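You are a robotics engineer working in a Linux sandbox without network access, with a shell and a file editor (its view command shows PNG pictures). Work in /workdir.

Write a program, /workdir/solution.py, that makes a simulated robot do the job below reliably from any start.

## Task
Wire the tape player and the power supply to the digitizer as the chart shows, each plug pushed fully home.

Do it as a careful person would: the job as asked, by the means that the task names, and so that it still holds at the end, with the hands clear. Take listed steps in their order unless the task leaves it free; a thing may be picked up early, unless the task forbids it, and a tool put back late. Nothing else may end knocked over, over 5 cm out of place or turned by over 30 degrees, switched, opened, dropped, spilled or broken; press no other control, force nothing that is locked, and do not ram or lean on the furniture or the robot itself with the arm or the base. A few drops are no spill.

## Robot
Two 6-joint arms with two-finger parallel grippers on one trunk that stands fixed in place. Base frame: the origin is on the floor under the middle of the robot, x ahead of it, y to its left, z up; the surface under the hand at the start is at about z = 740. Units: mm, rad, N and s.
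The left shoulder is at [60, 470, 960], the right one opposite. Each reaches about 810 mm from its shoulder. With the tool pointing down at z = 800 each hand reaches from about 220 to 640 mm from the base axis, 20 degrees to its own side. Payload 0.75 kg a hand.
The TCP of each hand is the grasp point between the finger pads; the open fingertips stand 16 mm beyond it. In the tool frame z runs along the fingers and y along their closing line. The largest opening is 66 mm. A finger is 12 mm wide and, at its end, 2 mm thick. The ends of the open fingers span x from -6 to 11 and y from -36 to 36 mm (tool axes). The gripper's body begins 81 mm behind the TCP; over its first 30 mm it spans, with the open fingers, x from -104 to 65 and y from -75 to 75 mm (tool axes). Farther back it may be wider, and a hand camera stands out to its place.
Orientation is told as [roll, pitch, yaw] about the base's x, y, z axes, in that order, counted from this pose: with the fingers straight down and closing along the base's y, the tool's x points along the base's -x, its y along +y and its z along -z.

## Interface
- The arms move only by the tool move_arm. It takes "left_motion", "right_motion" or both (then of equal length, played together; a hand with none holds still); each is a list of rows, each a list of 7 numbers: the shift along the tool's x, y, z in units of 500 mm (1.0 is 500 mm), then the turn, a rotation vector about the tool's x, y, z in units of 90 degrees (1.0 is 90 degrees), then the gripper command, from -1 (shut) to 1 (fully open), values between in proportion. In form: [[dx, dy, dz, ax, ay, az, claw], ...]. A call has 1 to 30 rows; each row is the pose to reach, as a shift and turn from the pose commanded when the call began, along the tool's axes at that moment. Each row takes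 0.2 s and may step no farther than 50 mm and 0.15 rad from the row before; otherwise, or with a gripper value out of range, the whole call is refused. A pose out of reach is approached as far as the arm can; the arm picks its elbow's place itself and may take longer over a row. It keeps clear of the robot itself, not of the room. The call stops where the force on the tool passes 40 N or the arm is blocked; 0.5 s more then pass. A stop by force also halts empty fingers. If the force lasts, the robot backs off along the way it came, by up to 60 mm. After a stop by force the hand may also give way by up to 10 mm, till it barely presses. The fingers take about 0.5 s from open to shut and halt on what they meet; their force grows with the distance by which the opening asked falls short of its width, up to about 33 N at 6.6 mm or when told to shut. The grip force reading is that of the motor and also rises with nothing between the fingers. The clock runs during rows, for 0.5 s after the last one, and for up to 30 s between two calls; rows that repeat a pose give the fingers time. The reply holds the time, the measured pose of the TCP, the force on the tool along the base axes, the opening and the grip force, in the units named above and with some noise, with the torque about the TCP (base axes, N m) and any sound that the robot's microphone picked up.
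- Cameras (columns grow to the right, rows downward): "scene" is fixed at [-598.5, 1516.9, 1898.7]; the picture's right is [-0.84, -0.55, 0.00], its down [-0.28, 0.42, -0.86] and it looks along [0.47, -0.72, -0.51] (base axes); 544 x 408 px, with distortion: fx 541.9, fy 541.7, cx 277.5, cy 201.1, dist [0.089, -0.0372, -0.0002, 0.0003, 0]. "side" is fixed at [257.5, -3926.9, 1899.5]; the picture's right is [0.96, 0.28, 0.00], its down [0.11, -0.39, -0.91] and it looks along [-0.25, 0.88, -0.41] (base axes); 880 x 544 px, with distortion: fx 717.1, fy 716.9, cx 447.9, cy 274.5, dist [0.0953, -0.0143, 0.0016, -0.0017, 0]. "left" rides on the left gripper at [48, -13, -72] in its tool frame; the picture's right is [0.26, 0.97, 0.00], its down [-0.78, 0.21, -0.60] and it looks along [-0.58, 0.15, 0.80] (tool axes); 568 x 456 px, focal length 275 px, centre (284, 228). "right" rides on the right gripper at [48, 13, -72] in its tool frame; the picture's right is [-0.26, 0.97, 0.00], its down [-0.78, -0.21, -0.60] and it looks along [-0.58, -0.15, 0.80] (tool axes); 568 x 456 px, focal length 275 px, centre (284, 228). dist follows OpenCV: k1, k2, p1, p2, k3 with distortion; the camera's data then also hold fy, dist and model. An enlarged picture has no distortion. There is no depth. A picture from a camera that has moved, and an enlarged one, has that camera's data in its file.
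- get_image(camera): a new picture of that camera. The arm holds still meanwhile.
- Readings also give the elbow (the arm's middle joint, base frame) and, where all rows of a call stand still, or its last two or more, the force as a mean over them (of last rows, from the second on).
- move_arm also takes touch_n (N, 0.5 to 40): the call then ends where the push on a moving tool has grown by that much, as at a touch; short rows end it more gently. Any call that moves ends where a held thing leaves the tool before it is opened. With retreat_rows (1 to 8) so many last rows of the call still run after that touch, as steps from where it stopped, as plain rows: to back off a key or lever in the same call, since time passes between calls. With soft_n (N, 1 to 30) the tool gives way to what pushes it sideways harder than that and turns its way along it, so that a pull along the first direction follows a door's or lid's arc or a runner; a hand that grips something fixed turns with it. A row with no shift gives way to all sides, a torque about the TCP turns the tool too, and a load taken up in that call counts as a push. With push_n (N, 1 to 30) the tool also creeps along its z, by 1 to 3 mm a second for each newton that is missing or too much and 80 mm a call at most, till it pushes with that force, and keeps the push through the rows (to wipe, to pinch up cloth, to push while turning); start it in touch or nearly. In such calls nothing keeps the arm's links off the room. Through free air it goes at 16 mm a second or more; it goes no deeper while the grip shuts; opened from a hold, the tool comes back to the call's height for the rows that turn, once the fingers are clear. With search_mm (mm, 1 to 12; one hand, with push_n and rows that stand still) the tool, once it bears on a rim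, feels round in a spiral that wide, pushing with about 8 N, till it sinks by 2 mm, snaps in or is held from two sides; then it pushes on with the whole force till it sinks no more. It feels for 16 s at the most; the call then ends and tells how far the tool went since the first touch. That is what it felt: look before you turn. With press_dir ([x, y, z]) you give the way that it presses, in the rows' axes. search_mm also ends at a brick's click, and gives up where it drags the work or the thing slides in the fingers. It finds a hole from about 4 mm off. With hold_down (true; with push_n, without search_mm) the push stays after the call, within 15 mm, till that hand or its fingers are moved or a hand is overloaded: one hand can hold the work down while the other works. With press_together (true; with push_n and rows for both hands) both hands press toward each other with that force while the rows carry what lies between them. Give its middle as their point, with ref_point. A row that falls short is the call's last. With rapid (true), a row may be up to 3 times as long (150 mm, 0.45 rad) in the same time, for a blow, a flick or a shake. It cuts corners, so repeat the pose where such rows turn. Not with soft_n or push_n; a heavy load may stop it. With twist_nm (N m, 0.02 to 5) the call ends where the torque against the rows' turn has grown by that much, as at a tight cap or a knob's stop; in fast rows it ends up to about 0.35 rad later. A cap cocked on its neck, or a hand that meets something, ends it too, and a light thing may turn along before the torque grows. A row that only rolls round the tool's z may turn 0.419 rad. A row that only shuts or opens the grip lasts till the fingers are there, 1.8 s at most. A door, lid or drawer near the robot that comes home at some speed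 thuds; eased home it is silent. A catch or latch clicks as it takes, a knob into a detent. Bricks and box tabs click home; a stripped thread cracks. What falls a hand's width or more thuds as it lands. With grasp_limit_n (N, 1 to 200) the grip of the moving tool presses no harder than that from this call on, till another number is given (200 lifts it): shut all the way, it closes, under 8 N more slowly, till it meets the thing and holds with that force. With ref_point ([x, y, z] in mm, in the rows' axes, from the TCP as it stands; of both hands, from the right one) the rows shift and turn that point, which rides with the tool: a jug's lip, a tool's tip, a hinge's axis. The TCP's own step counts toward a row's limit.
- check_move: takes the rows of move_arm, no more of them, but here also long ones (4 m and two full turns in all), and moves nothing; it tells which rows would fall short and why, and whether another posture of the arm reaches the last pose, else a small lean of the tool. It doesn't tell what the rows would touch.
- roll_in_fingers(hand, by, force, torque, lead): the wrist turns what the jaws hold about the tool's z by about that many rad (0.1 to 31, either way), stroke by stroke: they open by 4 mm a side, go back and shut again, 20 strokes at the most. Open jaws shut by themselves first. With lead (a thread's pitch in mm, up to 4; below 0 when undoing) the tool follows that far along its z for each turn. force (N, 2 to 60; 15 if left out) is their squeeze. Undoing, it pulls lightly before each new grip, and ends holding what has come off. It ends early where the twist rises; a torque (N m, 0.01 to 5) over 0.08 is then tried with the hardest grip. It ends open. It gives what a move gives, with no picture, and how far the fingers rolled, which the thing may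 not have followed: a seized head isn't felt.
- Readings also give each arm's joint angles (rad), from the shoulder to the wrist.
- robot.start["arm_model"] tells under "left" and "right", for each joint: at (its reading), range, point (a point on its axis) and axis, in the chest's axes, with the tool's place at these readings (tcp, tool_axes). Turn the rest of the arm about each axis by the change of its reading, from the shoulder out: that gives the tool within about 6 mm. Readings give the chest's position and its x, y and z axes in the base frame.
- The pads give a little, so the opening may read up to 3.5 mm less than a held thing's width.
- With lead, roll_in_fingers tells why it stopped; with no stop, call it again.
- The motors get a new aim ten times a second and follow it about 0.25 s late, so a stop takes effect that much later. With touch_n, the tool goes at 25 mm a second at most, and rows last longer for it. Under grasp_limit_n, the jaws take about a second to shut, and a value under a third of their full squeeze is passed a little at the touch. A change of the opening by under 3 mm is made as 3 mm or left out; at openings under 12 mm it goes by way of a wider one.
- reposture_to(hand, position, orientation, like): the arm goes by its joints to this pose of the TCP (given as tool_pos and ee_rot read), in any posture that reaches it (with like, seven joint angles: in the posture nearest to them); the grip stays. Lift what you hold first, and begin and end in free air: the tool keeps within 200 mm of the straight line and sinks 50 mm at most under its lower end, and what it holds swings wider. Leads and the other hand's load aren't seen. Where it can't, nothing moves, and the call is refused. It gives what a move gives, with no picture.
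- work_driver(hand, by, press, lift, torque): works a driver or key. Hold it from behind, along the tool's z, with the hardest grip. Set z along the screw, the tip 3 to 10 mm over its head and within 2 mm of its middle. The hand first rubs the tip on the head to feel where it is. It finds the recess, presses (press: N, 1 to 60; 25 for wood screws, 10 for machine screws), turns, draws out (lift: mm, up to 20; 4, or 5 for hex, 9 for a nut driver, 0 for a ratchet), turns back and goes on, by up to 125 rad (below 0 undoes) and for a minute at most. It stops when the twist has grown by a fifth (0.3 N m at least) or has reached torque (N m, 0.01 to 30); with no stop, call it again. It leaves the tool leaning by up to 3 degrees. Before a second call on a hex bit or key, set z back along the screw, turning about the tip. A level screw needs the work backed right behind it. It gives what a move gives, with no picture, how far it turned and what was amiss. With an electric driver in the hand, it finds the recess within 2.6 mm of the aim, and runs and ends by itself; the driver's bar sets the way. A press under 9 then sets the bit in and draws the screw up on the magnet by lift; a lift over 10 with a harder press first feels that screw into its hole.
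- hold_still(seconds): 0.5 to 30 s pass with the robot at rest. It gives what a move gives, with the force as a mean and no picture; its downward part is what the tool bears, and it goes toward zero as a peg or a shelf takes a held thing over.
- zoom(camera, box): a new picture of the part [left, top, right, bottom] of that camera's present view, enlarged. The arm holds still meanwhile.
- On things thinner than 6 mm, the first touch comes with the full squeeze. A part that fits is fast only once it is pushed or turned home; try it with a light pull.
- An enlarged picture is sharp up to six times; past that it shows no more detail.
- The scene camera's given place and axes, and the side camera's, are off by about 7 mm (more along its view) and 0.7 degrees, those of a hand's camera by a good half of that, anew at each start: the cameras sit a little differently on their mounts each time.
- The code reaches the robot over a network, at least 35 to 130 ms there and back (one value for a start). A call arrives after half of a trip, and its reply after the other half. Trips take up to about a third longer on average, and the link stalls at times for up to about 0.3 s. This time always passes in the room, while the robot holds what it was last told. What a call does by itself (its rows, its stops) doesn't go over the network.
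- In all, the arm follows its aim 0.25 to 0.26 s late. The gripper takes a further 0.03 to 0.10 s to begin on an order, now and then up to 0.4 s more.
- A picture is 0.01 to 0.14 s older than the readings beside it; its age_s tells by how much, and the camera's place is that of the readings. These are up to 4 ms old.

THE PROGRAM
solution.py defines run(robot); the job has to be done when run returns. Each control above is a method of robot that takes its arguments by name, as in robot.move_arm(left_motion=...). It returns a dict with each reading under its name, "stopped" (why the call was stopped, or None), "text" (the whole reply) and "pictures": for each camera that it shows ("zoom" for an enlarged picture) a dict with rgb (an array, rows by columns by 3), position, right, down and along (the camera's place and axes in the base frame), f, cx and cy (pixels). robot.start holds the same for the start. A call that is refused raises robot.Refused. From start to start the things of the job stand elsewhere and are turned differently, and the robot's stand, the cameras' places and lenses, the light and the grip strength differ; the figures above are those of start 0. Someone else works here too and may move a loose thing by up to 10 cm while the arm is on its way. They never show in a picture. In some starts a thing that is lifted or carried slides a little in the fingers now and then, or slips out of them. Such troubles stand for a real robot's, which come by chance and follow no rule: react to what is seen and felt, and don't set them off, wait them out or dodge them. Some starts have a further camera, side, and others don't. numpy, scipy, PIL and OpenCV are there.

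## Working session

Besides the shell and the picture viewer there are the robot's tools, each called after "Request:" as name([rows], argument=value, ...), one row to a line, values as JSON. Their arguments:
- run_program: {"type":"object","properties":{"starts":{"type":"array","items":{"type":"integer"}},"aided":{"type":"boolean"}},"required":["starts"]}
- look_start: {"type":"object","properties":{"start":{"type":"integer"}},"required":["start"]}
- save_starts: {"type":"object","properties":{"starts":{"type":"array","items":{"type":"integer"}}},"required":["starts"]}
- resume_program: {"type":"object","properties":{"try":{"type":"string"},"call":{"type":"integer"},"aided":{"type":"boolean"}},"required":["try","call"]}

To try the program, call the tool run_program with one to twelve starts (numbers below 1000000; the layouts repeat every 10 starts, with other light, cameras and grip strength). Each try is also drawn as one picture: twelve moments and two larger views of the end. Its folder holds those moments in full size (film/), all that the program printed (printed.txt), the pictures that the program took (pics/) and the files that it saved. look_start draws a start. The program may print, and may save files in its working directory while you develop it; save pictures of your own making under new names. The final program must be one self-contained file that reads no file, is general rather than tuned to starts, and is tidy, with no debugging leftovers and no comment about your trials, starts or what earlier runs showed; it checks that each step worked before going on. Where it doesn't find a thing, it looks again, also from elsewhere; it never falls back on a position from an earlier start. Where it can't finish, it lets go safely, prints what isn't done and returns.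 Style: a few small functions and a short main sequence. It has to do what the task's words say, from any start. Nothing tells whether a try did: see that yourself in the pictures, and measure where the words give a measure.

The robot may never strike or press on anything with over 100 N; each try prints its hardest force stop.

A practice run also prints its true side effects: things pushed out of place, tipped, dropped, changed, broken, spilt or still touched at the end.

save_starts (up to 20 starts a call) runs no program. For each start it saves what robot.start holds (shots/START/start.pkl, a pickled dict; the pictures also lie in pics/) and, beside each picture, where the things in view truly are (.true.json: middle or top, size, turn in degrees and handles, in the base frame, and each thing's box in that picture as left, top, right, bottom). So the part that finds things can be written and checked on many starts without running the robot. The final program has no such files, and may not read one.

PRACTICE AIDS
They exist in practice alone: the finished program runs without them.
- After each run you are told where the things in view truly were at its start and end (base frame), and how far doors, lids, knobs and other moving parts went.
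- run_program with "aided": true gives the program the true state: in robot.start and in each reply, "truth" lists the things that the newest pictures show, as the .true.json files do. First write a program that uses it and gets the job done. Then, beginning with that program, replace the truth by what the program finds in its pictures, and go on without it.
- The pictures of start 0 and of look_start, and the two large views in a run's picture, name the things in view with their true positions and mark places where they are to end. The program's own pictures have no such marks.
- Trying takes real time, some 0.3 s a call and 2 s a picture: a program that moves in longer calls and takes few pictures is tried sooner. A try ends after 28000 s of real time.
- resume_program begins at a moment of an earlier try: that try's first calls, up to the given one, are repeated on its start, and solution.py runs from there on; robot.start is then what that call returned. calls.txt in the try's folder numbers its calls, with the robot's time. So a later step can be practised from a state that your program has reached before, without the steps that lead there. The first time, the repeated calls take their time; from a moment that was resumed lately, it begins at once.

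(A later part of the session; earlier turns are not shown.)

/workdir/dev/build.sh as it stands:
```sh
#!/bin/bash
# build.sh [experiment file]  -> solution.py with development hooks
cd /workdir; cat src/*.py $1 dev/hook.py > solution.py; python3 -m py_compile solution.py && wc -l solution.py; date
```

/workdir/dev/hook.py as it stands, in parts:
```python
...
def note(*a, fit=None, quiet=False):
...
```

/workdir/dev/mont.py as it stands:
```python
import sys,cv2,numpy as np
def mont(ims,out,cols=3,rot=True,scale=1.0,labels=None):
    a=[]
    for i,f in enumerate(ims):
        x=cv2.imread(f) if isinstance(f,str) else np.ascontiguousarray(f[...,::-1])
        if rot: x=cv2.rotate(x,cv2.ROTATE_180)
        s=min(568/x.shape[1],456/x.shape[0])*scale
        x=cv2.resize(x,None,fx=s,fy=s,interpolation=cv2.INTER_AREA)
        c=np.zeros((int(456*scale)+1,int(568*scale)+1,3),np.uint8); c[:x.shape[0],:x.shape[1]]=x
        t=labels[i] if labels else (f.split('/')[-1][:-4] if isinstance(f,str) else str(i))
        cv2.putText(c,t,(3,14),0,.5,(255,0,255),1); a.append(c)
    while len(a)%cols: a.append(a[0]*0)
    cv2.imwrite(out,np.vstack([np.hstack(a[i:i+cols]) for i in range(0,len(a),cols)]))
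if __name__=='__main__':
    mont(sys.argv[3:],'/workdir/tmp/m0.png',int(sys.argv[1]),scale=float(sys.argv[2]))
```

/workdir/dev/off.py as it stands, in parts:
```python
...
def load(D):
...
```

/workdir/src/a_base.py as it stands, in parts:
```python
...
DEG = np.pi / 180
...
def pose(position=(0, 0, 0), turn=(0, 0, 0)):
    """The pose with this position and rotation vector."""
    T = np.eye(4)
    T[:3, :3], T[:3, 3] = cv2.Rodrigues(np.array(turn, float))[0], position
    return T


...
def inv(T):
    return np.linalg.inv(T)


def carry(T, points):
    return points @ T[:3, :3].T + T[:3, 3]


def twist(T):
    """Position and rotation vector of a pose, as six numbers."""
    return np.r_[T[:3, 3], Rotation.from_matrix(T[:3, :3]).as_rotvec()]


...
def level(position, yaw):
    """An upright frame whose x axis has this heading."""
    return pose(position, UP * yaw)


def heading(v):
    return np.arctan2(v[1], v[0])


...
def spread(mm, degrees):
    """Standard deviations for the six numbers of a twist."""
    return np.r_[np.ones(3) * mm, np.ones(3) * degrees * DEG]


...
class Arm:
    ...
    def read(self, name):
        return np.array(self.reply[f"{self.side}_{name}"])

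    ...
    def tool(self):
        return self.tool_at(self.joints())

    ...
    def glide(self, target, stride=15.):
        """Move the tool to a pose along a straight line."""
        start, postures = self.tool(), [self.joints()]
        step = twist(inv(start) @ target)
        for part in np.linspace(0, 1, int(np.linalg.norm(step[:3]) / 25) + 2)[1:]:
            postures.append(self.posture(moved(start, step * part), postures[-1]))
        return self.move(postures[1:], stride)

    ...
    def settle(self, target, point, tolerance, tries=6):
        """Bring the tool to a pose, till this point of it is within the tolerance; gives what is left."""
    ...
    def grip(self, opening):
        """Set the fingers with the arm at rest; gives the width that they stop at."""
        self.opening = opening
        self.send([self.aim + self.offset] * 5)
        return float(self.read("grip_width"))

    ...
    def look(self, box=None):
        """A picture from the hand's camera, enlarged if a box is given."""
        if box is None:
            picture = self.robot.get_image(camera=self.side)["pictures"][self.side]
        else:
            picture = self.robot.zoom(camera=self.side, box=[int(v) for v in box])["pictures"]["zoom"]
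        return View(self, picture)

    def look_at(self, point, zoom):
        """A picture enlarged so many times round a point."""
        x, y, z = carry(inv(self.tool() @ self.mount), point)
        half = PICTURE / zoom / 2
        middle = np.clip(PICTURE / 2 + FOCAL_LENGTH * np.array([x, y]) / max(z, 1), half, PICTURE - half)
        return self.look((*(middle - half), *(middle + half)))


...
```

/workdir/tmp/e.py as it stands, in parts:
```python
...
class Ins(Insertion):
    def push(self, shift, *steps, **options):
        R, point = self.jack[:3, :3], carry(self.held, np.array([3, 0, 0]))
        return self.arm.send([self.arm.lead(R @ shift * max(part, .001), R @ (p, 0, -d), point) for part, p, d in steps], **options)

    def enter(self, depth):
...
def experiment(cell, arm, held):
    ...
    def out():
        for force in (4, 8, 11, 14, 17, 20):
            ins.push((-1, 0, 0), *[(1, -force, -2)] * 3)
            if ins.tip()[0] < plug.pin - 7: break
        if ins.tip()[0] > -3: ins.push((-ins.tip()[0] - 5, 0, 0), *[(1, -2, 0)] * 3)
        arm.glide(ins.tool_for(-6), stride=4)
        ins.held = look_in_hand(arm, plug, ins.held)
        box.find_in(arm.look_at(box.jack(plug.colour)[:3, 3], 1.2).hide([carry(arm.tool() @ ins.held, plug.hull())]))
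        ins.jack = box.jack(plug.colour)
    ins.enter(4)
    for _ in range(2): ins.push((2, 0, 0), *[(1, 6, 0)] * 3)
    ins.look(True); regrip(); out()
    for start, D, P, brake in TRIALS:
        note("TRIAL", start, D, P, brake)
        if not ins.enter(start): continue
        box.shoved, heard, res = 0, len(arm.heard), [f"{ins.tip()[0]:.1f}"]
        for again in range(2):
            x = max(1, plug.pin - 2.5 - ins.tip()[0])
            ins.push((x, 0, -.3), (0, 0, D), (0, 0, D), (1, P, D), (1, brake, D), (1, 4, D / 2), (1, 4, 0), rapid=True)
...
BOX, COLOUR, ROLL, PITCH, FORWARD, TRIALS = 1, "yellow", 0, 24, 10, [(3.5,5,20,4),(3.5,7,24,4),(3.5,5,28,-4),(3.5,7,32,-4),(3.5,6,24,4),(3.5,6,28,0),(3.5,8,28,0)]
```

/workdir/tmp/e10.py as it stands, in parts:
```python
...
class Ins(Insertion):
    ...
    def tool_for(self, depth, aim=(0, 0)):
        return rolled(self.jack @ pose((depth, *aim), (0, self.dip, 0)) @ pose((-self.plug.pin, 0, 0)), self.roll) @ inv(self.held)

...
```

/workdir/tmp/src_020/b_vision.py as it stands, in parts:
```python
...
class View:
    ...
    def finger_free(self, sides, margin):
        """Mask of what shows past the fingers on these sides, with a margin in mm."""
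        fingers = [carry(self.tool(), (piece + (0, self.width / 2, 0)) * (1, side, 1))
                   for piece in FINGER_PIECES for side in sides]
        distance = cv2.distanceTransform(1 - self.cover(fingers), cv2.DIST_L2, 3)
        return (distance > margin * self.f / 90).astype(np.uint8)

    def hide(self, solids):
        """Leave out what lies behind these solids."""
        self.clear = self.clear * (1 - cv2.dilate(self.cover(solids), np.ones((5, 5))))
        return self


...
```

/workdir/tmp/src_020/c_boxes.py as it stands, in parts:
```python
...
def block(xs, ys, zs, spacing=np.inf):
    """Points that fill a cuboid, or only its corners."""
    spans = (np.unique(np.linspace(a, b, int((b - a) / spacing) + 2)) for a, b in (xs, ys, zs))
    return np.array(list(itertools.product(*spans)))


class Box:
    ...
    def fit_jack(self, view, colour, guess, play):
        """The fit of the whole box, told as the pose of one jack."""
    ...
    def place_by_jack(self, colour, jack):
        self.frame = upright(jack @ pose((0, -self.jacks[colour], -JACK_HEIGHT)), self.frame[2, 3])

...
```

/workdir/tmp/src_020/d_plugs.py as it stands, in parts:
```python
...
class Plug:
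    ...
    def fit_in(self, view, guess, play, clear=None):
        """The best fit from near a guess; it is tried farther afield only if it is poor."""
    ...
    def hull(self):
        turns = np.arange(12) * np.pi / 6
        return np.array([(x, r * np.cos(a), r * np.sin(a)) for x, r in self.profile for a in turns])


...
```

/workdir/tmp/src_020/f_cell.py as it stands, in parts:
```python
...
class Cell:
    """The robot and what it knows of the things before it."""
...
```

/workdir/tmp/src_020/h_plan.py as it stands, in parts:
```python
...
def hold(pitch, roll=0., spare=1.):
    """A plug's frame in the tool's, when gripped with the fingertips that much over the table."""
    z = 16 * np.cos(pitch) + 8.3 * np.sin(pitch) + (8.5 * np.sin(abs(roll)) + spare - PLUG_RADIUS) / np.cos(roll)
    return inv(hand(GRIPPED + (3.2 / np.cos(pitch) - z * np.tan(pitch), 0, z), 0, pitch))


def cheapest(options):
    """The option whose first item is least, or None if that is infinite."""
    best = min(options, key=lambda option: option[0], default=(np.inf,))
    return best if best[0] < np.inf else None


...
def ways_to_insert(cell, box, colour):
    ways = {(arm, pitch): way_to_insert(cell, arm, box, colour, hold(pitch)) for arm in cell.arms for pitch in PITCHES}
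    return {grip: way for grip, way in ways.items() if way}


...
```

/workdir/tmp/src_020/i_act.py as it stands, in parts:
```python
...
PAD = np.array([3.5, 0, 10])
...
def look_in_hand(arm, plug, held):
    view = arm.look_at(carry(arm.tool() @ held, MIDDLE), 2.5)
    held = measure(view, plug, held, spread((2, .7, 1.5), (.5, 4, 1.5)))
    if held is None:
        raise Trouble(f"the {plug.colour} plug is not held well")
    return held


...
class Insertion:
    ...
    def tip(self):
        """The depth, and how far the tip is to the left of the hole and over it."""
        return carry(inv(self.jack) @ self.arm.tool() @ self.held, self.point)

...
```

```bash
cd /workdir && python3 - <<'E'
s=open('tmp/e11.py').read()
a=s.index("    ins.enter(4)\n")
s=s[:a]+'''    for width, D, side in TRIALS:
        note("TRIAL", width, D, side)
        if not ins.enter(4): continue
        for _ in range(2): ins.push((2, 0, 0), *[(1, 6.5, 0)] * 3)
        ins.look(True)
        depth, heard, res, jack0 = ins.tip()[0], len(arm.heard), [], ins.jack
        arm.glide(arm.tool()); arm.grip(20)
        ins.held = hold(PITCH * DEG) @ pose((20, 0, 0))
        arm.settle(ins.tool_for(depth, (0, -1)), PAD, .6, 4)
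        res.append(f"w{arm.grip(width)}")
        for P in (3, 5, 7, 8, 9, 10, 11, 12, 13, 14, 16):
            ins.push((.5, 0, 0), *[(1, P, D * (P > 5))] * 3)
            view = arm.look_at(ins.jack[:3, 3], 1.9)
            fit = plug.fit_in(view, ins.jack @ pose((depth - plug.pin, 0, 0)), spread((2, .5, .5), (1, 2, 2)), view.finger_free([np.sign(arm.mount[1, 3])], .2))
            note("plug", fit=fit, quiet=True)
            jack = box.fit_jack(view.hide([carry(fit.pose(), plug.hull())]), COLOUR, ins.jack, spread((3, 1.5, .7), (.2, .2, 1.2)))
            ins.jack = jack.pose(); box.place_by_jack(COLOUR, ins.jack)
            rel = twist(inv(ins.jack) @ fit.pose()); depth = rel[0] + plug.pin; shove = (inv(jack0) @ ins.jack)[0, 3]
            res.append(f"{P}:{depth:.1f}/{shove:.1f}/{rel[4] / DEG:.0f},{rel[5] / DEG:.0f}")
            if "snap" in arm.heard[heard:] or shove > 4: break
        note("result", "snap" in arm.heard[heard:], *res)
        arm.glide(pose(-2 * ins.jack[:3, 0]) @ arm.tool()); arm.grip(20)
        ins.held = hold(PITCH * DEG)
        arm.settle(ins.tool_for(depth), PAD, .8, 4)
        arm.grip(0)
        ins.held = look_in_hand(arm, plug, ins.held)
        ins.look(True)
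        out()
'''
open('tmp/e12.py','w').write(s)
E
(cat tmp/e12.py; echo 'BOX, COLOUR, ROLL, PITCH, FORWARD, TRIALS = 1, "yellow", 0, 24, 0, [(9.5,0,0),(9.5,0,0),(9.5,3,0),(8.5,0,0)]') > tmp/e.py; python3 dev/resume.py 020_start8 108 tmp/e.py
```

```text
1760 solution.py
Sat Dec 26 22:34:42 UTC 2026
```

Request:
resume_program(try="020_start8", call=108, aided=true)

```text
start 8: the program ran to its end; ended at 326 s after 132 calls; force stops 0; side effects: vt yellow lead b is still touched; picture: runs/028_start8/film.png
truly, at the start (base frame, mm): yellow lead middle [447.0, -150.0, 743.0]; yellow plug middle [570.0, 25.0, 746.0], turned -35.0 degrees; yellow plug middle [323.0, -325.0, 746.0], turned 144.0 degrees; white lead middle [449.0, 35.0, 744.0]; white plug middle [588.0, 235.0, 746.0], turned -36.0 degrees; white plug middle [300.0, -156.0, 746.0], turned 136.0 degrees; red lead middle [409.0, -26.0, 743.0]; red plug middle [588.0, 179.0, 746.0], turned 157.0 degrees; red plug middle [205.0, -219.0, 746.0], turned -40.0 degrees; black lead middle [384.0, -175.0, 743.0]; black plug middle [508.0, -29.0, 746.0], turned 137.0 degrees; black plug middle [260.0, -321.0, 746.0], turned 129.0 degrees; digitizer middle [492.0, -325.0, 777.0], turned -141.0 degrees; power supply middle [349.0, -464.0, 777.0], turned -134.0 degrees; wiring chart middle [573.0, -569.0, 882.0], turned -134.0 degrees
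truly, at the end (base frame, mm): yellow lead middle [448.0, -94.0, 755.0]; yellow plug middle [569.0, 26.0, 747.0], turned -41.0 degrees; yellow plug middle [502.0, -210.0, 784.0], turned -150.0 degrees; white lead middle [449.0, 36.0, 744.0]; white plug middle [588.0, 235.0, 747.0], turned -36.0 degrees; white plug middle [300.0, -157.0, 746.0], turned 139.0 degrees; red lead middle [409.0, -26.0, 743.0]; red plug middle [588.0, 179.0, 746.0], turned 157.0 degrees; red plug middle [205.0, -219.0, 747.0], turned -35.0 degrees; black lead middle [383.0, -174.0, 743.0]; black plug middle [506.0, -26.0, 747.0], turned -41.0 degrees; black plug middle [258.0, -320.0, 747.0], turned 139.0 degrees; digitizer middle [501.0, -337.0, 777.0], turned -147.0 degrees; tape player middle [771.0, -120.0, 785.0], turned -139.0 degrees; power supply middle [349.0, -464.0, 777.0], turned -134.0 degrees; wiring chart middle [573.0, -569.0, 882.0], turned -134.0 degrees
```

```bash
cd /workdir && grep  "TRIAL\|result\|rror\|!!" runs/028_start8/notes.txt | cut -c1-250
```

```text
[0] TRIAL 9.5 0 0
[40] result False w9.3 3:7.8/0.1/1,-0 5:8.4/0.1/0,-1 7:8.1/0.1/1,-2 8:8.2/0.1/1,-2 9:8.5/0.4/1,-2 10:8.6/0.5/2,-2 11:8.9/1.8/2,-1 12:9.7/4.6/2,1
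[52] TRIAL 9.5 0 0
[106] result False w9.3 3:8.2/0.2/0,1 5:8.1/0.1/1,1 7:7.9/-0.1/1,-0 8:8.1/-0.0/2,-1 9:8.5/0.3/-2,0 10:9.2/0.3/-3,0 11:9.1/1.3/-2,1 12:9.1/3.3/1,-1 13:6.9/5.3/-3,3
[120] TRIAL 9.5 3 0
[126] TRIAL 8.5 0 0
```

```bash
cd /workdir && cat tmp/t11.py | head -70; python3 - <<'E'
import pickle,numpy as np
L=pickle.load(open('/workdir/tmp/layouts.pkl','rb')); print(type(L), (L[0] if not isinstance(L,dict) else list(L.items())[0]).__repr__()[:700])
E
```

```text
exec(open('/workdir/dev/off.py').read())
from scipy.spatial.distance import cdist
L=pickle.load(open('/workdir/tmp/layouts.pkl','rb'))
log=pickle.load(open('/workdir/runs/008_start0/log.pkl','rb'))
def parts(arm,q,opening):
    T,joints,_=arm.chain(q)
    fingers=np.vstack([(FINGER_POINTS+(0,opening/2,0))*(1,side,1) for side in (-1,1)])
    links=np.vstack([np.linspace(joints[1],joints[2],6)[2:],np.linspace(joints[2],joints[4],7)[1:]])
    hand_=carry(T,np.vstack([fingers[::2],GRIPPER]))
    return np.vstack([hand_,links]),np.r_[np.zeros(len(hand_)),np.full(len(links),45)]
def apart(A,B): return (cdist(A[0],B[0])-A[1][:,None]-B[1]).min()
print(len(GRIPPER),len(FINGER_POINTS))
for s,T in L.items():
    cell=Cell(types.SimpleNamespace(start=log[0][2]))
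    for b in cell.boxes:
        t=[t for t in T if t['name']==b.name][0]; b.frame=level((*t['centre'][:2],740),(t['yaw']+90)*DEG)@pose((-b.depth/2,0,0))
    out=''
    for box,colour in [(cell.digitizer,c) for c in cell.digitizer.jacks]+[(cell.supply,'black')]:
        ways=ways_to_insert(cell,box,colour); out+=f' | {box.name[0]}{colour[0]}'
        for arm in cell.arms:
            w=cheapest((w[0]+3*abs(p-PITCHES[0]),p,w) for (a,p),w in ways.items() if a is arm)
            if not w or w[0]>5: continue
            A=parts(arm,w[2][2],12); helper=cell.arms[arm is cell.arms[0]]; opts=[]
            for x,y in itertools.product((25,55),np.linspace(-box.width/2+18,box.width/2-18,5)):
                p=carry(box.frame,np.array([x,y,box.height+8.]))
                for turn,pitch,spin in itertools.product((0,-30,30),(20,35,50,65),(0,-60,60)):
                    q=helper.solve(hand(p,heading(p-helper.shoulder)+turn*DEG,pitch*DEG)@pose((0,0,-16),UP*spin*DEG))
                    c=cell.strain(helper,q,0,0)
                    if c<6:
                        d=apart(A,parts(helper,q,0))
                        if d>35: opts.append((c+abs(y-box.jacks[colour])/60+2*max(0,1-(d-35)/40)+abs(turn)/60+abs(spin)/120,x,y,turn,pitch,spin,d))
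            o=cheapest(opts); out+=f' {arm.side[0]}:'+('none' if not o else '%.1f(%d,%d t%d p%d s%d d%d)'%o)
    print(s,out,flush=True)
<class 'dict'> (0, [{'name': 'yellow lead', 'centre': [413.0, 141.0, 743.0], 'corners': [[437.0, 330.0, 746.0], [437.0, 330.0, 746.0], [387.0, -47.0, 746.0], [387.0, -47.0, 746.0]], 'top_z': 746.0}, {'name': 'yellow plug', 'centre': [440.0, 354.0, 746.0], 'size': [13.0, 13.0, 52.0], 'yaw': -7.0, 'tilt': 90, 'foot_top_z': [739.0, 754.0]}, {'name': 'yellow plug', 'centre': [384.0, -71.0, 746.0], 'size': [13.0, 13.0, 52.0], 'yaw': 172.0, 'tilt': 90, 'foot_top_z': [739.0, 754.0]}, {'name': 'white lead', 'centre': [366.0, 146.0, 743.0], 'corners': [[390.0, 364.0, 746.0], [390.0, 364.0, 746.0], [334.0, -71.0, 747.0], [334.0, -71.0, 747.0]], 'top_z': 747.0}, {'name': 'white plug', 'centre': [393.0, 388.0, 746.0],
```

```bash
cd /workdir && cat > tmp/t.py <<'E'
exec(open('/workdir/dev/off.py').read())
L=pickle.load(open('/workdir/tmp/layouts.pkl','rb'))
log=pickle.load(open('/workdir/runs/008_start0/log.pkl','rb'))
im=np.full((2*420,5*330,3),255,np.uint8)
for s,T in L.items():
    cell=Cell(types.SimpleNamespace(start=log[0][2])); out=''
    P=lambda p:(int((s%5)*330+165-(p[1]+50)*.22),int((s//5)*420+330-p[0]*.22))
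    for b in cell.boxes:
        t=[t for t in T if t['name']==b.name][0]; b.frame=level((*t['centre'][:2],740),(t['yaw']+90)*DEG)@pose((-b.depth/2,0,0))
        c=carry(b.frame,np.array([(0,-b.width/2,0),(b.depth,-b.width/2,0),(b.depth,b.width/2,0),(0,b.width/2,0)]))
        cv2.polylines(im,[np.array([P(p) for p in c])],True,(0,0,0),1)
        top=carry(b.frame,block((12,b.depth-12),(-b.width/2+12,b.width/2-12),(b.height,)*2,5))
        if b is not cell.player: out+=f' {b.name[:3]} {b.frame[:2,3].round()} {heading(b.frame[:3,0])/DEG:.0f} L{np.linalg.norm(top-cell.arms[0].shoulder,axis=1).min():.0f} R{np.linalg.norm(top-cell.arms[1].shoulder,axis=1).min():.0f}'
    for box,colour in [(cell.digitizer,c) for c in cell.digitizer.jacks]+[(cell.supply,'black')]:
        ways=ways_to_insert(cell,box,colour); out+=f' | {colour[0]}'
        for arm in cell.arms:
            w=cheapest((w[0],p,w) for (a,p),w in ways.items() if a is arm)
            if w: out+=f' {arm.side[0]}{w[0]:.1f}'
    for a in cell.arms: cv2.circle(im,P(a.shoulder),4,(0,0,255),-1)
    print(s,out)
cv2.imwrite('tmp/m0.png',im)
print([t for t in L[8] if 'plug' not in t['name'] and 'lead' not in t['name']])
E
python3 tmp/t.py
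```

```text
0  dig [489. -68.] 2 L630 R553 pow [ 509. -286.] -16 L871 R492 | y l0.1 r0.1 | w l0.4 r0.1 | r l1.4 r0.2 | b l5.5 r0.4 | b r0.3
1  dig [ 493. -114.] -4 L674 R523 pow [ 452. -310.] -28 L871 R425 | y l0.2 r0.1 | w l1.2 r0.1 | r l3.4 r0.2 | b r0.4 | b r0.1
2  dig [ 423. -157.] -40 L722 R403 pow [ 299. -323.] -42 L830 R284 | y l0.7 r0.1 | w l1.0 r0.1 | r l1.4 r0.1 | b l4.3 r0.1 | b r0.4
3  dig [ 442. -118.] -40 L705 R440 pow [ 284. -235.] -53 L752 R313 | y l0.6 r0.6 | w l0.6 r0.1 | r l1.0 r0.1 | b l1.3 r0.1 | b l2.9 r0.1
4  dig [ 406. -170.] -41 L723 R382 pow [ 250. -323.] -59 L828 R243 | y l0.8 r0.1 | w l1.0 r0.1 | r l1.5 r0.1 | b l4.5 r0.1 | b r0.7
5  dig [ 455. -147.] -48 L749 R429 pow [ 348. -326.] -61 L865 R315 | y l1.5 r0.5 | w l1.5 r0.1 | r l1.8 r0.1 | b l2.8 r0.1 | b r0.1
6  dig [536. -86.] 8 L666 R593 pow [ 491. -275.] -25 L859 R472 | y l0.5 r0.2 | w l1.6 r0.2 | r l4.3 r0.2 | b r0.3 | b r0.1
7  dig [530. -71.] 2 L661 R585 pow [ 513. -288.] -1 L866 R506 | y l0.1 r0.1 | w l1.1 r0.1 | r l2.7 r0.2 | b r0.3 | b r0.8
8  dig [ 448. -271.] -51 L846 R365 pow [ 299. -415.] -44 L918 R262 | y r0.1 | w r0.1 | r r0.1 | b r0.1 | b r0.5
9  dig [525. -70.] 0 L660 R578 pow [ 474. -272.] 1 L831 R477 | y l0.1 r0.1 | w l0.7 r0.1 | r l2.3 r0.1 | b r0.3 | b r0.6
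[{'name': 'digitizer', 'centre': [492.0, -325.0, 777.0], 'size': [240.0, 140.0, 75.0], 'yaw': -141.0, 'tilt': 0, 'foot_top_z': [740.0, 815.0], 'box': [370, 237, 469, 299]}, {'name': 'power supply', 'centre': [349.0, -464.0, 777.0], 'size': [110.0, 140.0, 75.0], 'yaw': -134.0, 'tilt': 0, 'foot_top_z': [740.0, 815.0], 'box': [442, 225, 501, 270]}, {'name': 'wiring chart', 'centre': [573.0, -569.0, 882.0], 'size': [420.0, 162.0, 284.0], 'yaw': -134.0, 'tilt': 0, 'foot_top_z': [740.0, 1024.0], 'box': [326, 137, 461, 265]}, {'name': 'tape player', 'centre': [771.0, -120.0, 785.0], 'size': [360.0, 250.0, 90.0], 'yaw': -139.0, 'tilt': 0, 'foot_top_z': [740.0, 830.0]}]
```

View /workdir/tmp/m0.png

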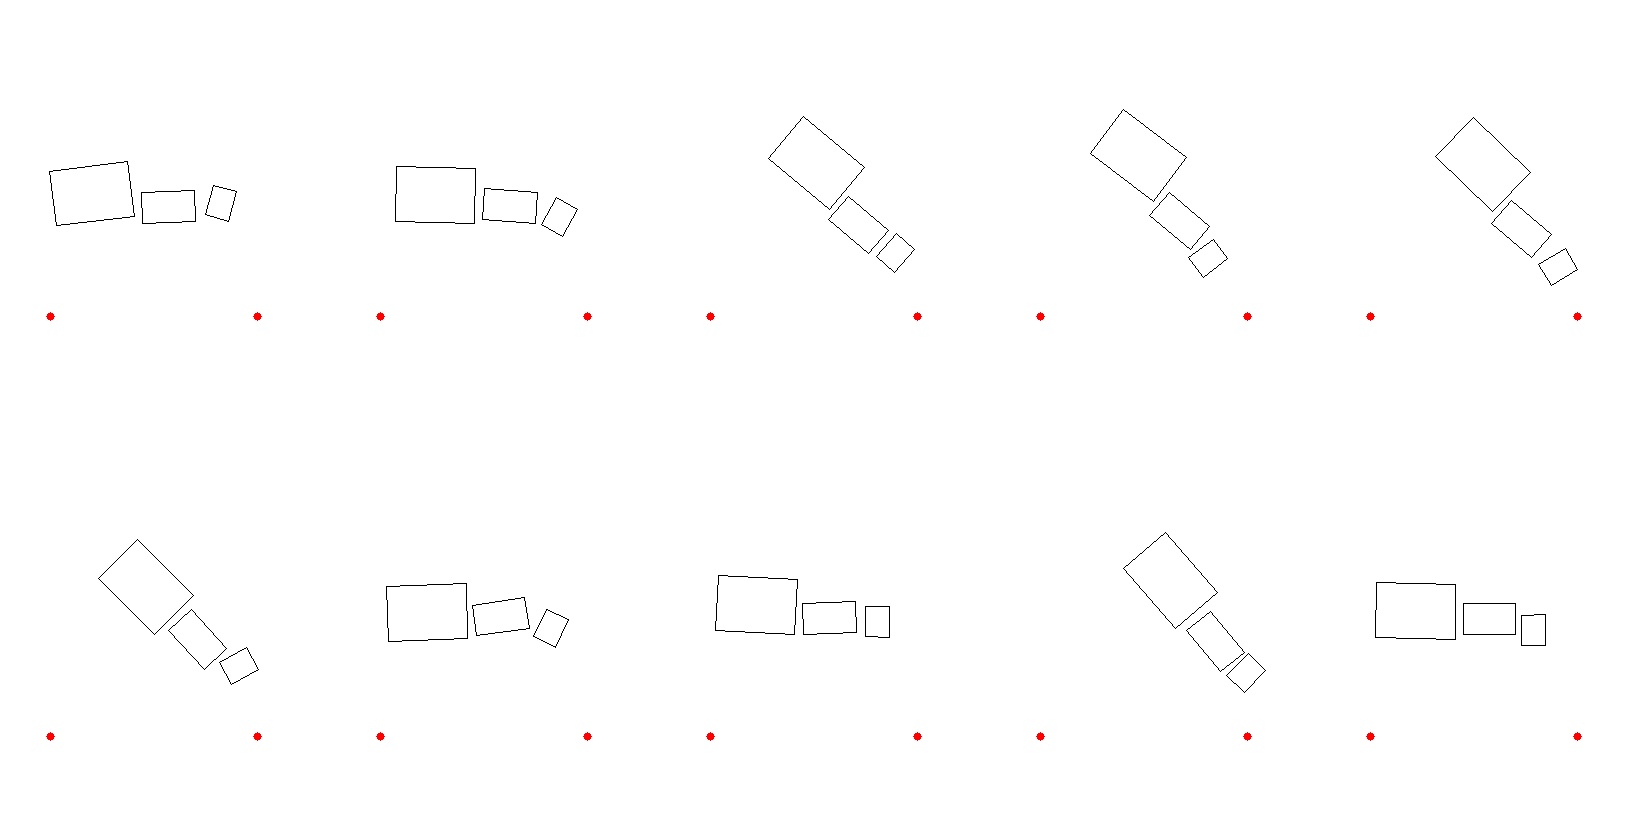

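```bash
cd /workdir && wc -l src/*.py && cat src/a_base.py
```

```text
  301 src/a_base.py
  143 src/b_vision.py
  194 src/c_boxes.py
  178 src/d_plugs.py
  184 src/f_cell.py
   89 src/g_survey.py
  173 src/h_plan.py
  274 src/i_act.py
   89 src/z_main.py
 1625 total
"""Wire the tape player and the power supply to the digitizer as the chart shows.

The arms first calibrate their joints and cameras on the boxes. Each plug is then found,
gripped, measured in the fingers, lined up with its jack by eye, pushed home and checked.
Lengths are in mm, angles in rad, and poses are 4 x 4 matrices in the base frame.
"""
import collections
import contextlib
import itertools

import cv2
import numpy as np
from scipy.spatial.transform import Rotation

DEG = np.pi / 180
UP = np.array([0., 0., 1.])


class Trouble(Exception):
    """A step did not work and has to be done over."""


class OutOfReach(Trouble):
    """No arm gets there."""


class Lost(Trouble):
    """A box, given as the argument, is not where it was."""


# ---------------------------------------------------------------- poses

def pose(position=(0, 0, 0), turn=(0, 0, 0)):
    """The pose with this position and rotation vector."""
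    T = np.eye(4)
    T[:3, :3], T[:3, 3] = cv2.Rodrigues(np.array(turn, float))[0], position
    return T


def pose_of_axes(position, axes):
    return pose(position, Rotation.from_matrix(np.transpose(axes)).as_rotvec())


def inv(T):
    return np.linalg.inv(T)


def carry(T, points):
    return points @ T[:3, :3].T + T[:3, 3]


def twist(T):
    """Position and rotation vector of a pose, as six numbers."""
    return np.r_[T[:3, 3], Rotation.from_matrix(T[:3, :3]).as_rotvec()]


def moved(T, step):
    """The pose after a shift and turn along its own axes."""
    return T @ pose(step[:3], step[3:])


def adjoint(T):
    """Maps small steps along the axes of T to the frame that T is given in."""
    R = T[:3, :3]
    return np.block([[R, np.cross(T[:3, 3], R.T).T], [0 * R, R]])


def level(position, yaw):
    """An upright frame whose x axis has this heading."""
    return pose(position, UP * yaw)


def heading(v):
    return np.arctan2(v[1], v[0])


def wrap(angle):
    return (angle + np.pi) % (2 * np.pi) - np.pi


def unit(v):
    return v / np.maximum(np.linalg.norm(v, axis=-1, keepdims=True), 1e-9)


def hand(position, yaw, pitch=0., roll=0.):
    """A tool pose: fingers down, leaning by pitch toward the heading yaw."""
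    return level(position, yaw) @ pose(turn=(roll, 0, 0)) @ pose(turn=(0, np.pi - pitch, 0))


def raised(T, dz):
    return pose(UP * dz) @ T


def spread(mm, degrees):
    """Standard deviations for the six numbers of a twist."""
    return np.r_[np.ones(3) * mm, np.ones(3) * degrees * DEG]


# ---------------------------------------------------------------- arms

JOINTS = [0, 1, 3, 4, 5, 6]
OPENING, HAND_LENGTH, ARM_LENGTH = 66., 199.7, 604.
PICTURE, FOCAL_LENGTH = np.array([568, 456]), 275.
ARM_PLAY = np.r_[np.array([1, 1, 1, 1.5, 1.5, 2.5]) * DEG, spread((2.5, 2.5, 6), .4)]
STILL = np.array([.5, .5, .7, 1.2, 1.2, 2.5]) / 1000
STIFFNESS = np.array([150, 265, 310, 53, 190, 50]) * 1000


class Arm:
    """One arm with its calibration: the tilt of its stand, joint offsets and the camera's mount."""

    def __init__(self, robot, side):
        start, model = robot.start, robot.start["arm_model"][side]
        chest = np.array(start["chest position"])
        self.robot, self.side, self.reply = robot, side, start
        self.home = np.array(model["at"])[JOINTS]
        self.limits = np.array(model["range"])[JOINTS]
        self.points = np.array(model["point"])[JOINTS] + chest
        self.axes = unit(np.array(model["axis"])[JOINTS])
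        self.home_tool = pose_of_axes(model["tcp"] + chest, model["tool_axes"])
        self.shoulder = self.points[1]
        self.stand, self.offset, self.sag = np.eye(4), np.zeros(6), np.zeros(6)
        self.aim = self.joint_readings()
        self.given_mount = inv(self.tool_reading()) @ camera_reading(start["pictures"][side])
        self.mount = self.given_mount
        self.opening, self.heard = OPENING, ""

    def chain(self, q):
        """Tool pose, a point on each joint's axis, and the Jacobian in the tool's axes."""
        T, points, axes = self.stand, [], []
        for point, axis, angle in zip(self.points, self.axes, q - self.home):
            points.append(carry(T, point))
            axes.append(T[:3, :3] @ axis)
            joint = pose(turn=axis * angle)
            joint[:3, 3] = point - joint[:3, :3] @ point
            T = T @ joint
        T = T @ self.home_tool
        points, axes, R = np.array(points), np.array(axes), T[:3, :3]
        return T, points, np.hstack([np.cross(axes, T[:3, 3] - points) @ R, axes @ R]).T

    def tool_at(self, q):
        return self.chain(q)[0]

    def solve(self, target, q=None):
        """Joint angles for a tool pose, with the elbow up; None if it is out of reach."""
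        if q is None:
            azimuth = heading(target[:3, 3] - HAND_LENGTH * target[:3, 2] - self.shoulder)
            here = heading(self.home_tool[:3, 3] - self.shoulder)
            roll = wrap(heading(np.cross(target[:3, 1], UP)) - azimuth)
            q = np.array([self.home[0] + self.axes[0, 2] * wrap(azimuth - here), .4, 1.5, 0, 1.1,
                          roll * np.sign(self.axes[5, 2])])
        if np.linalg.norm(target[:3, 3] - HAND_LENGTH * target[:3, 2] - carry(self.stand, self.shoulder)) > ARM_LENGTH:
            return None
        scale = np.array([1, 1, 1, 200, 200, 200])
        for _ in range(40):
            T, _, J = self.chain(q)
            error, J = twist(inv(T) @ target) * scale, J * scale[:, None]
            if np.abs(error).max() < .01:
                return q
            step = np.linalg.solve(J.T @ J + 4 * np.eye(6), J.T @ error)
            q = q + step * min(1, .4 / np.abs(step).max())
        return None

    def read(self, name):
        return np.array(self.reply[f"{self.side}_{name}"])

    def tool_reading(self):
        turn = Rotation.from_euler("xyz", self.read("ee_rot")).as_rotvec()
        return self.stand @ pose(self.read("tool_pos"), turn) @ pose(turn=(0, np.pi, 0))

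    def joint_readings(self):
        """The joint readings, freed of their rounding by the finer reading of the tool."""
        rounded = self.read("joint angles")[JOINTS]
        T, _, J = self.chain(rounded)
        J = J / spread(.1, .05)[:, None]
        error = twist(inv(T) @ self.tool_reading()) / spread(.1, .05)
        return rounded + np.linalg.solve(J.T @ J + np.eye(6) / .0005 ** 2, J.T @ error)

    def joints(self):
        return self.joint_readings() + self.offset

    def tool(self):
        return self.tool_at(self.joints())

    def call(self, control, **arguments):
        """Use one of the robot's controls, and keep its reply and what was heard."""
        try:
            self.reply = control(**arguments)
        except self.robot.Refused as refusal:
            raise Trouble(refusal) from None
        self.heard += self.reply.get("heard", "")

    def send(self, path, **options):
        """Command these joint angles, a row each. False if the arm fell short."""
        units = np.r_[[500] * 3, [np.pi / 2] * 3]
        for i in range(0, len(path), 30):
            start = inv(self.tool_at(self.aim))
            rows = [np.r_[twist(start @ self.tool_at(q - self.offset)) / units, 2 * self.opening / OPENING - 1].tolist()
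                    for q in path[i:i + 30]]
            self.call(self.robot.move_arm, **{f"{self.side}_motion": rows}, **options)
            if self.reply["stopped"] or "out of reach" in self.reply["text"]:
                self.aim = self.joint_readings()
                return False
            self.aim = path[i:i + 30][-1] - self.offset
        return True

    def follow(self, postures, stride=40.):
        """Command a smooth way through these joint angles, at most stride mm a row."""
        corners = np.array([self.aim + self.offset, *postures])
        fine = np.vstack([corners[:1]] + [np.linspace(a, b, 9)[1:] for a, b in zip(corners, corners[1:])])
        tools = [self.tool_at(q) for q in fine]
        steps = [twist(inv(a) @ b).reshape(2, 3) for a, b in zip(tools, tools[1:])]
        length = np.r_[0, np.cumsum((np.linalg.norm(steps, axis=2) / (stride, .13)).max(axis=1) + 1e-6)]
        times = np.linspace(0, 1, int(1.5 * length[-1]) + 2)[1:]
        way = np.r_[3 * times ** 2 - 2 * times ** 3, 1, 1] * length[-1]
        return self.send(np.transpose([np.interp(way, length, angles) for angles in fine.T]))

    def friction(self, q):
        """Middle and half width of the band by which the command can lead the joints at rest."""
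        joints = self.chain(q)[1]
        reach = np.linalg.norm((joints[4] - joints[1])[:2])
        return (self.sag + np.array([0, 8 - .069 * reach, -6, 0, 0, 0]) / 1000,
                np.array([2.3, 7 + .028 * reach, 4.5, 2, 2.7, 2.2]) / 1000)

    def move(self, postures, stride):
        """Go through these joint angles, leading by what friction takes."""
        before, path = self.joints(), []
        for a, b in zip([before, *postures], postures):
            way = np.where(np.abs(b - a) > STILL, np.sign(b - a), 0)
            middle, band = self.friction(b)
            path += [a + middle + way * band, b + middle + way * band]
        if not self.follow(path, stride):
            return False
        self.sag = np.clip(self.sag + .4 * np.abs(way) * np.clip(b - self.joints(), -.008, .008), -.015, .015)
        return True

    def posture(self, target, near):
        q = self.solve(target, near)
        if q is None:
            raise OutOfReach(f"the {self.side} arm can't reach")
        return q

    def glide(self, target, stride=15.):
        """Move the tool to a pose along a straight line."""
        start, postures = self.tool(), [self.joints()]
        step = twist(inv(start) @ target)
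        for part in np.linspace(0, 1, int(np.linalg.norm(step[:3]) / 25) + 2)[1:]:
            postures.append(self.posture(moved(start, step * part), postures[-1]))
        return self.move(postures[1:], stride)

    def lead(self, shift, force, point):
        """The command for a small shift of the tool against friction, and against a force at a point of it."""
        q = self.joints()
        T, _, J = self.chain(q)
        shift, force, (middle, band) = shift @ T[:3, :3], force @ T[:3, :3], self.friction(q)
        rates = np.linalg.solve(J, np.r_[unit(shift), 0, 0, 0])
        return (q + middle + np.clip(rates / .0005, -1, 1) * band + np.linalg.norm(shift) * rates
                + np.r_[force, np.cross(point, force)] @ J / STIFFNESS)

    def settle(self, target, point, tolerance, tries=6):
        """Bring the tool to a pose, till this point of it is within the tolerance; gives what is left."""
        def miss():
            return np.linalg.norm((carry(self.tool(), point) - carry(target, point)) / tolerance)
        for _ in range(tries):
            if miss() < 1:
                break
            self.glide(target, stride=10)
        return miss()

    def grip(self, opening):
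        """Set the fingers with the arm at rest; gives the width that they stop at."""
        self.opening = opening
        self.send([self.aim + self.offset] * 5)
        return float(self.read("grip_width"))

    def reposture(self, q):
        """Let the robot find its own way to these joint angles."""
        T = inv(self.stand) @ self.tool_at(q - self.offset)
        turn = Rotation.from_matrix((T @ pose(turn=(0, np.pi, 0)))[:3, :3]).as_euler("xyz")
        self.call(self.robot.reposture_to, hand=self.side, position=T[:3, 3].tolist(), orientation=turn.tolist(),
                  like=np.insert(q - self.offset, 2, 0).tolist())
        self.aim = self.joint_readings() if self.reply["stopped"] else q - self.offset

    def look(self, box=None):
        """A picture from the hand's camera, enlarged if a box is given."""
        if box is None:
            picture = self.robot.get_image(camera=self.side)["pictures"][self.side]
        else:
            picture = self.robot.zoom(camera=self.side, box=[int(v) for v in box])["pictures"]["zoom"]
        return View(self, picture)

    def look_at(self, point, zoom):
        """A picture enlarged so many times round a point."""
        x, y, z = carry(inv(self.tool() @ self.mount), point)
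        half = PICTURE / zoom / 2
        middle = np.clip(PICTURE / 2 + FOCAL_LENGTH * np.array([x, y]) / max(z, 1), half, PICTURE - half)
        return self.look((*(middle - half), *(middle + half)))


def camera_reading(picture):
    return pose_of_axes(picture["position"], [picture[k] for k in ("right", "down", "along")])
```

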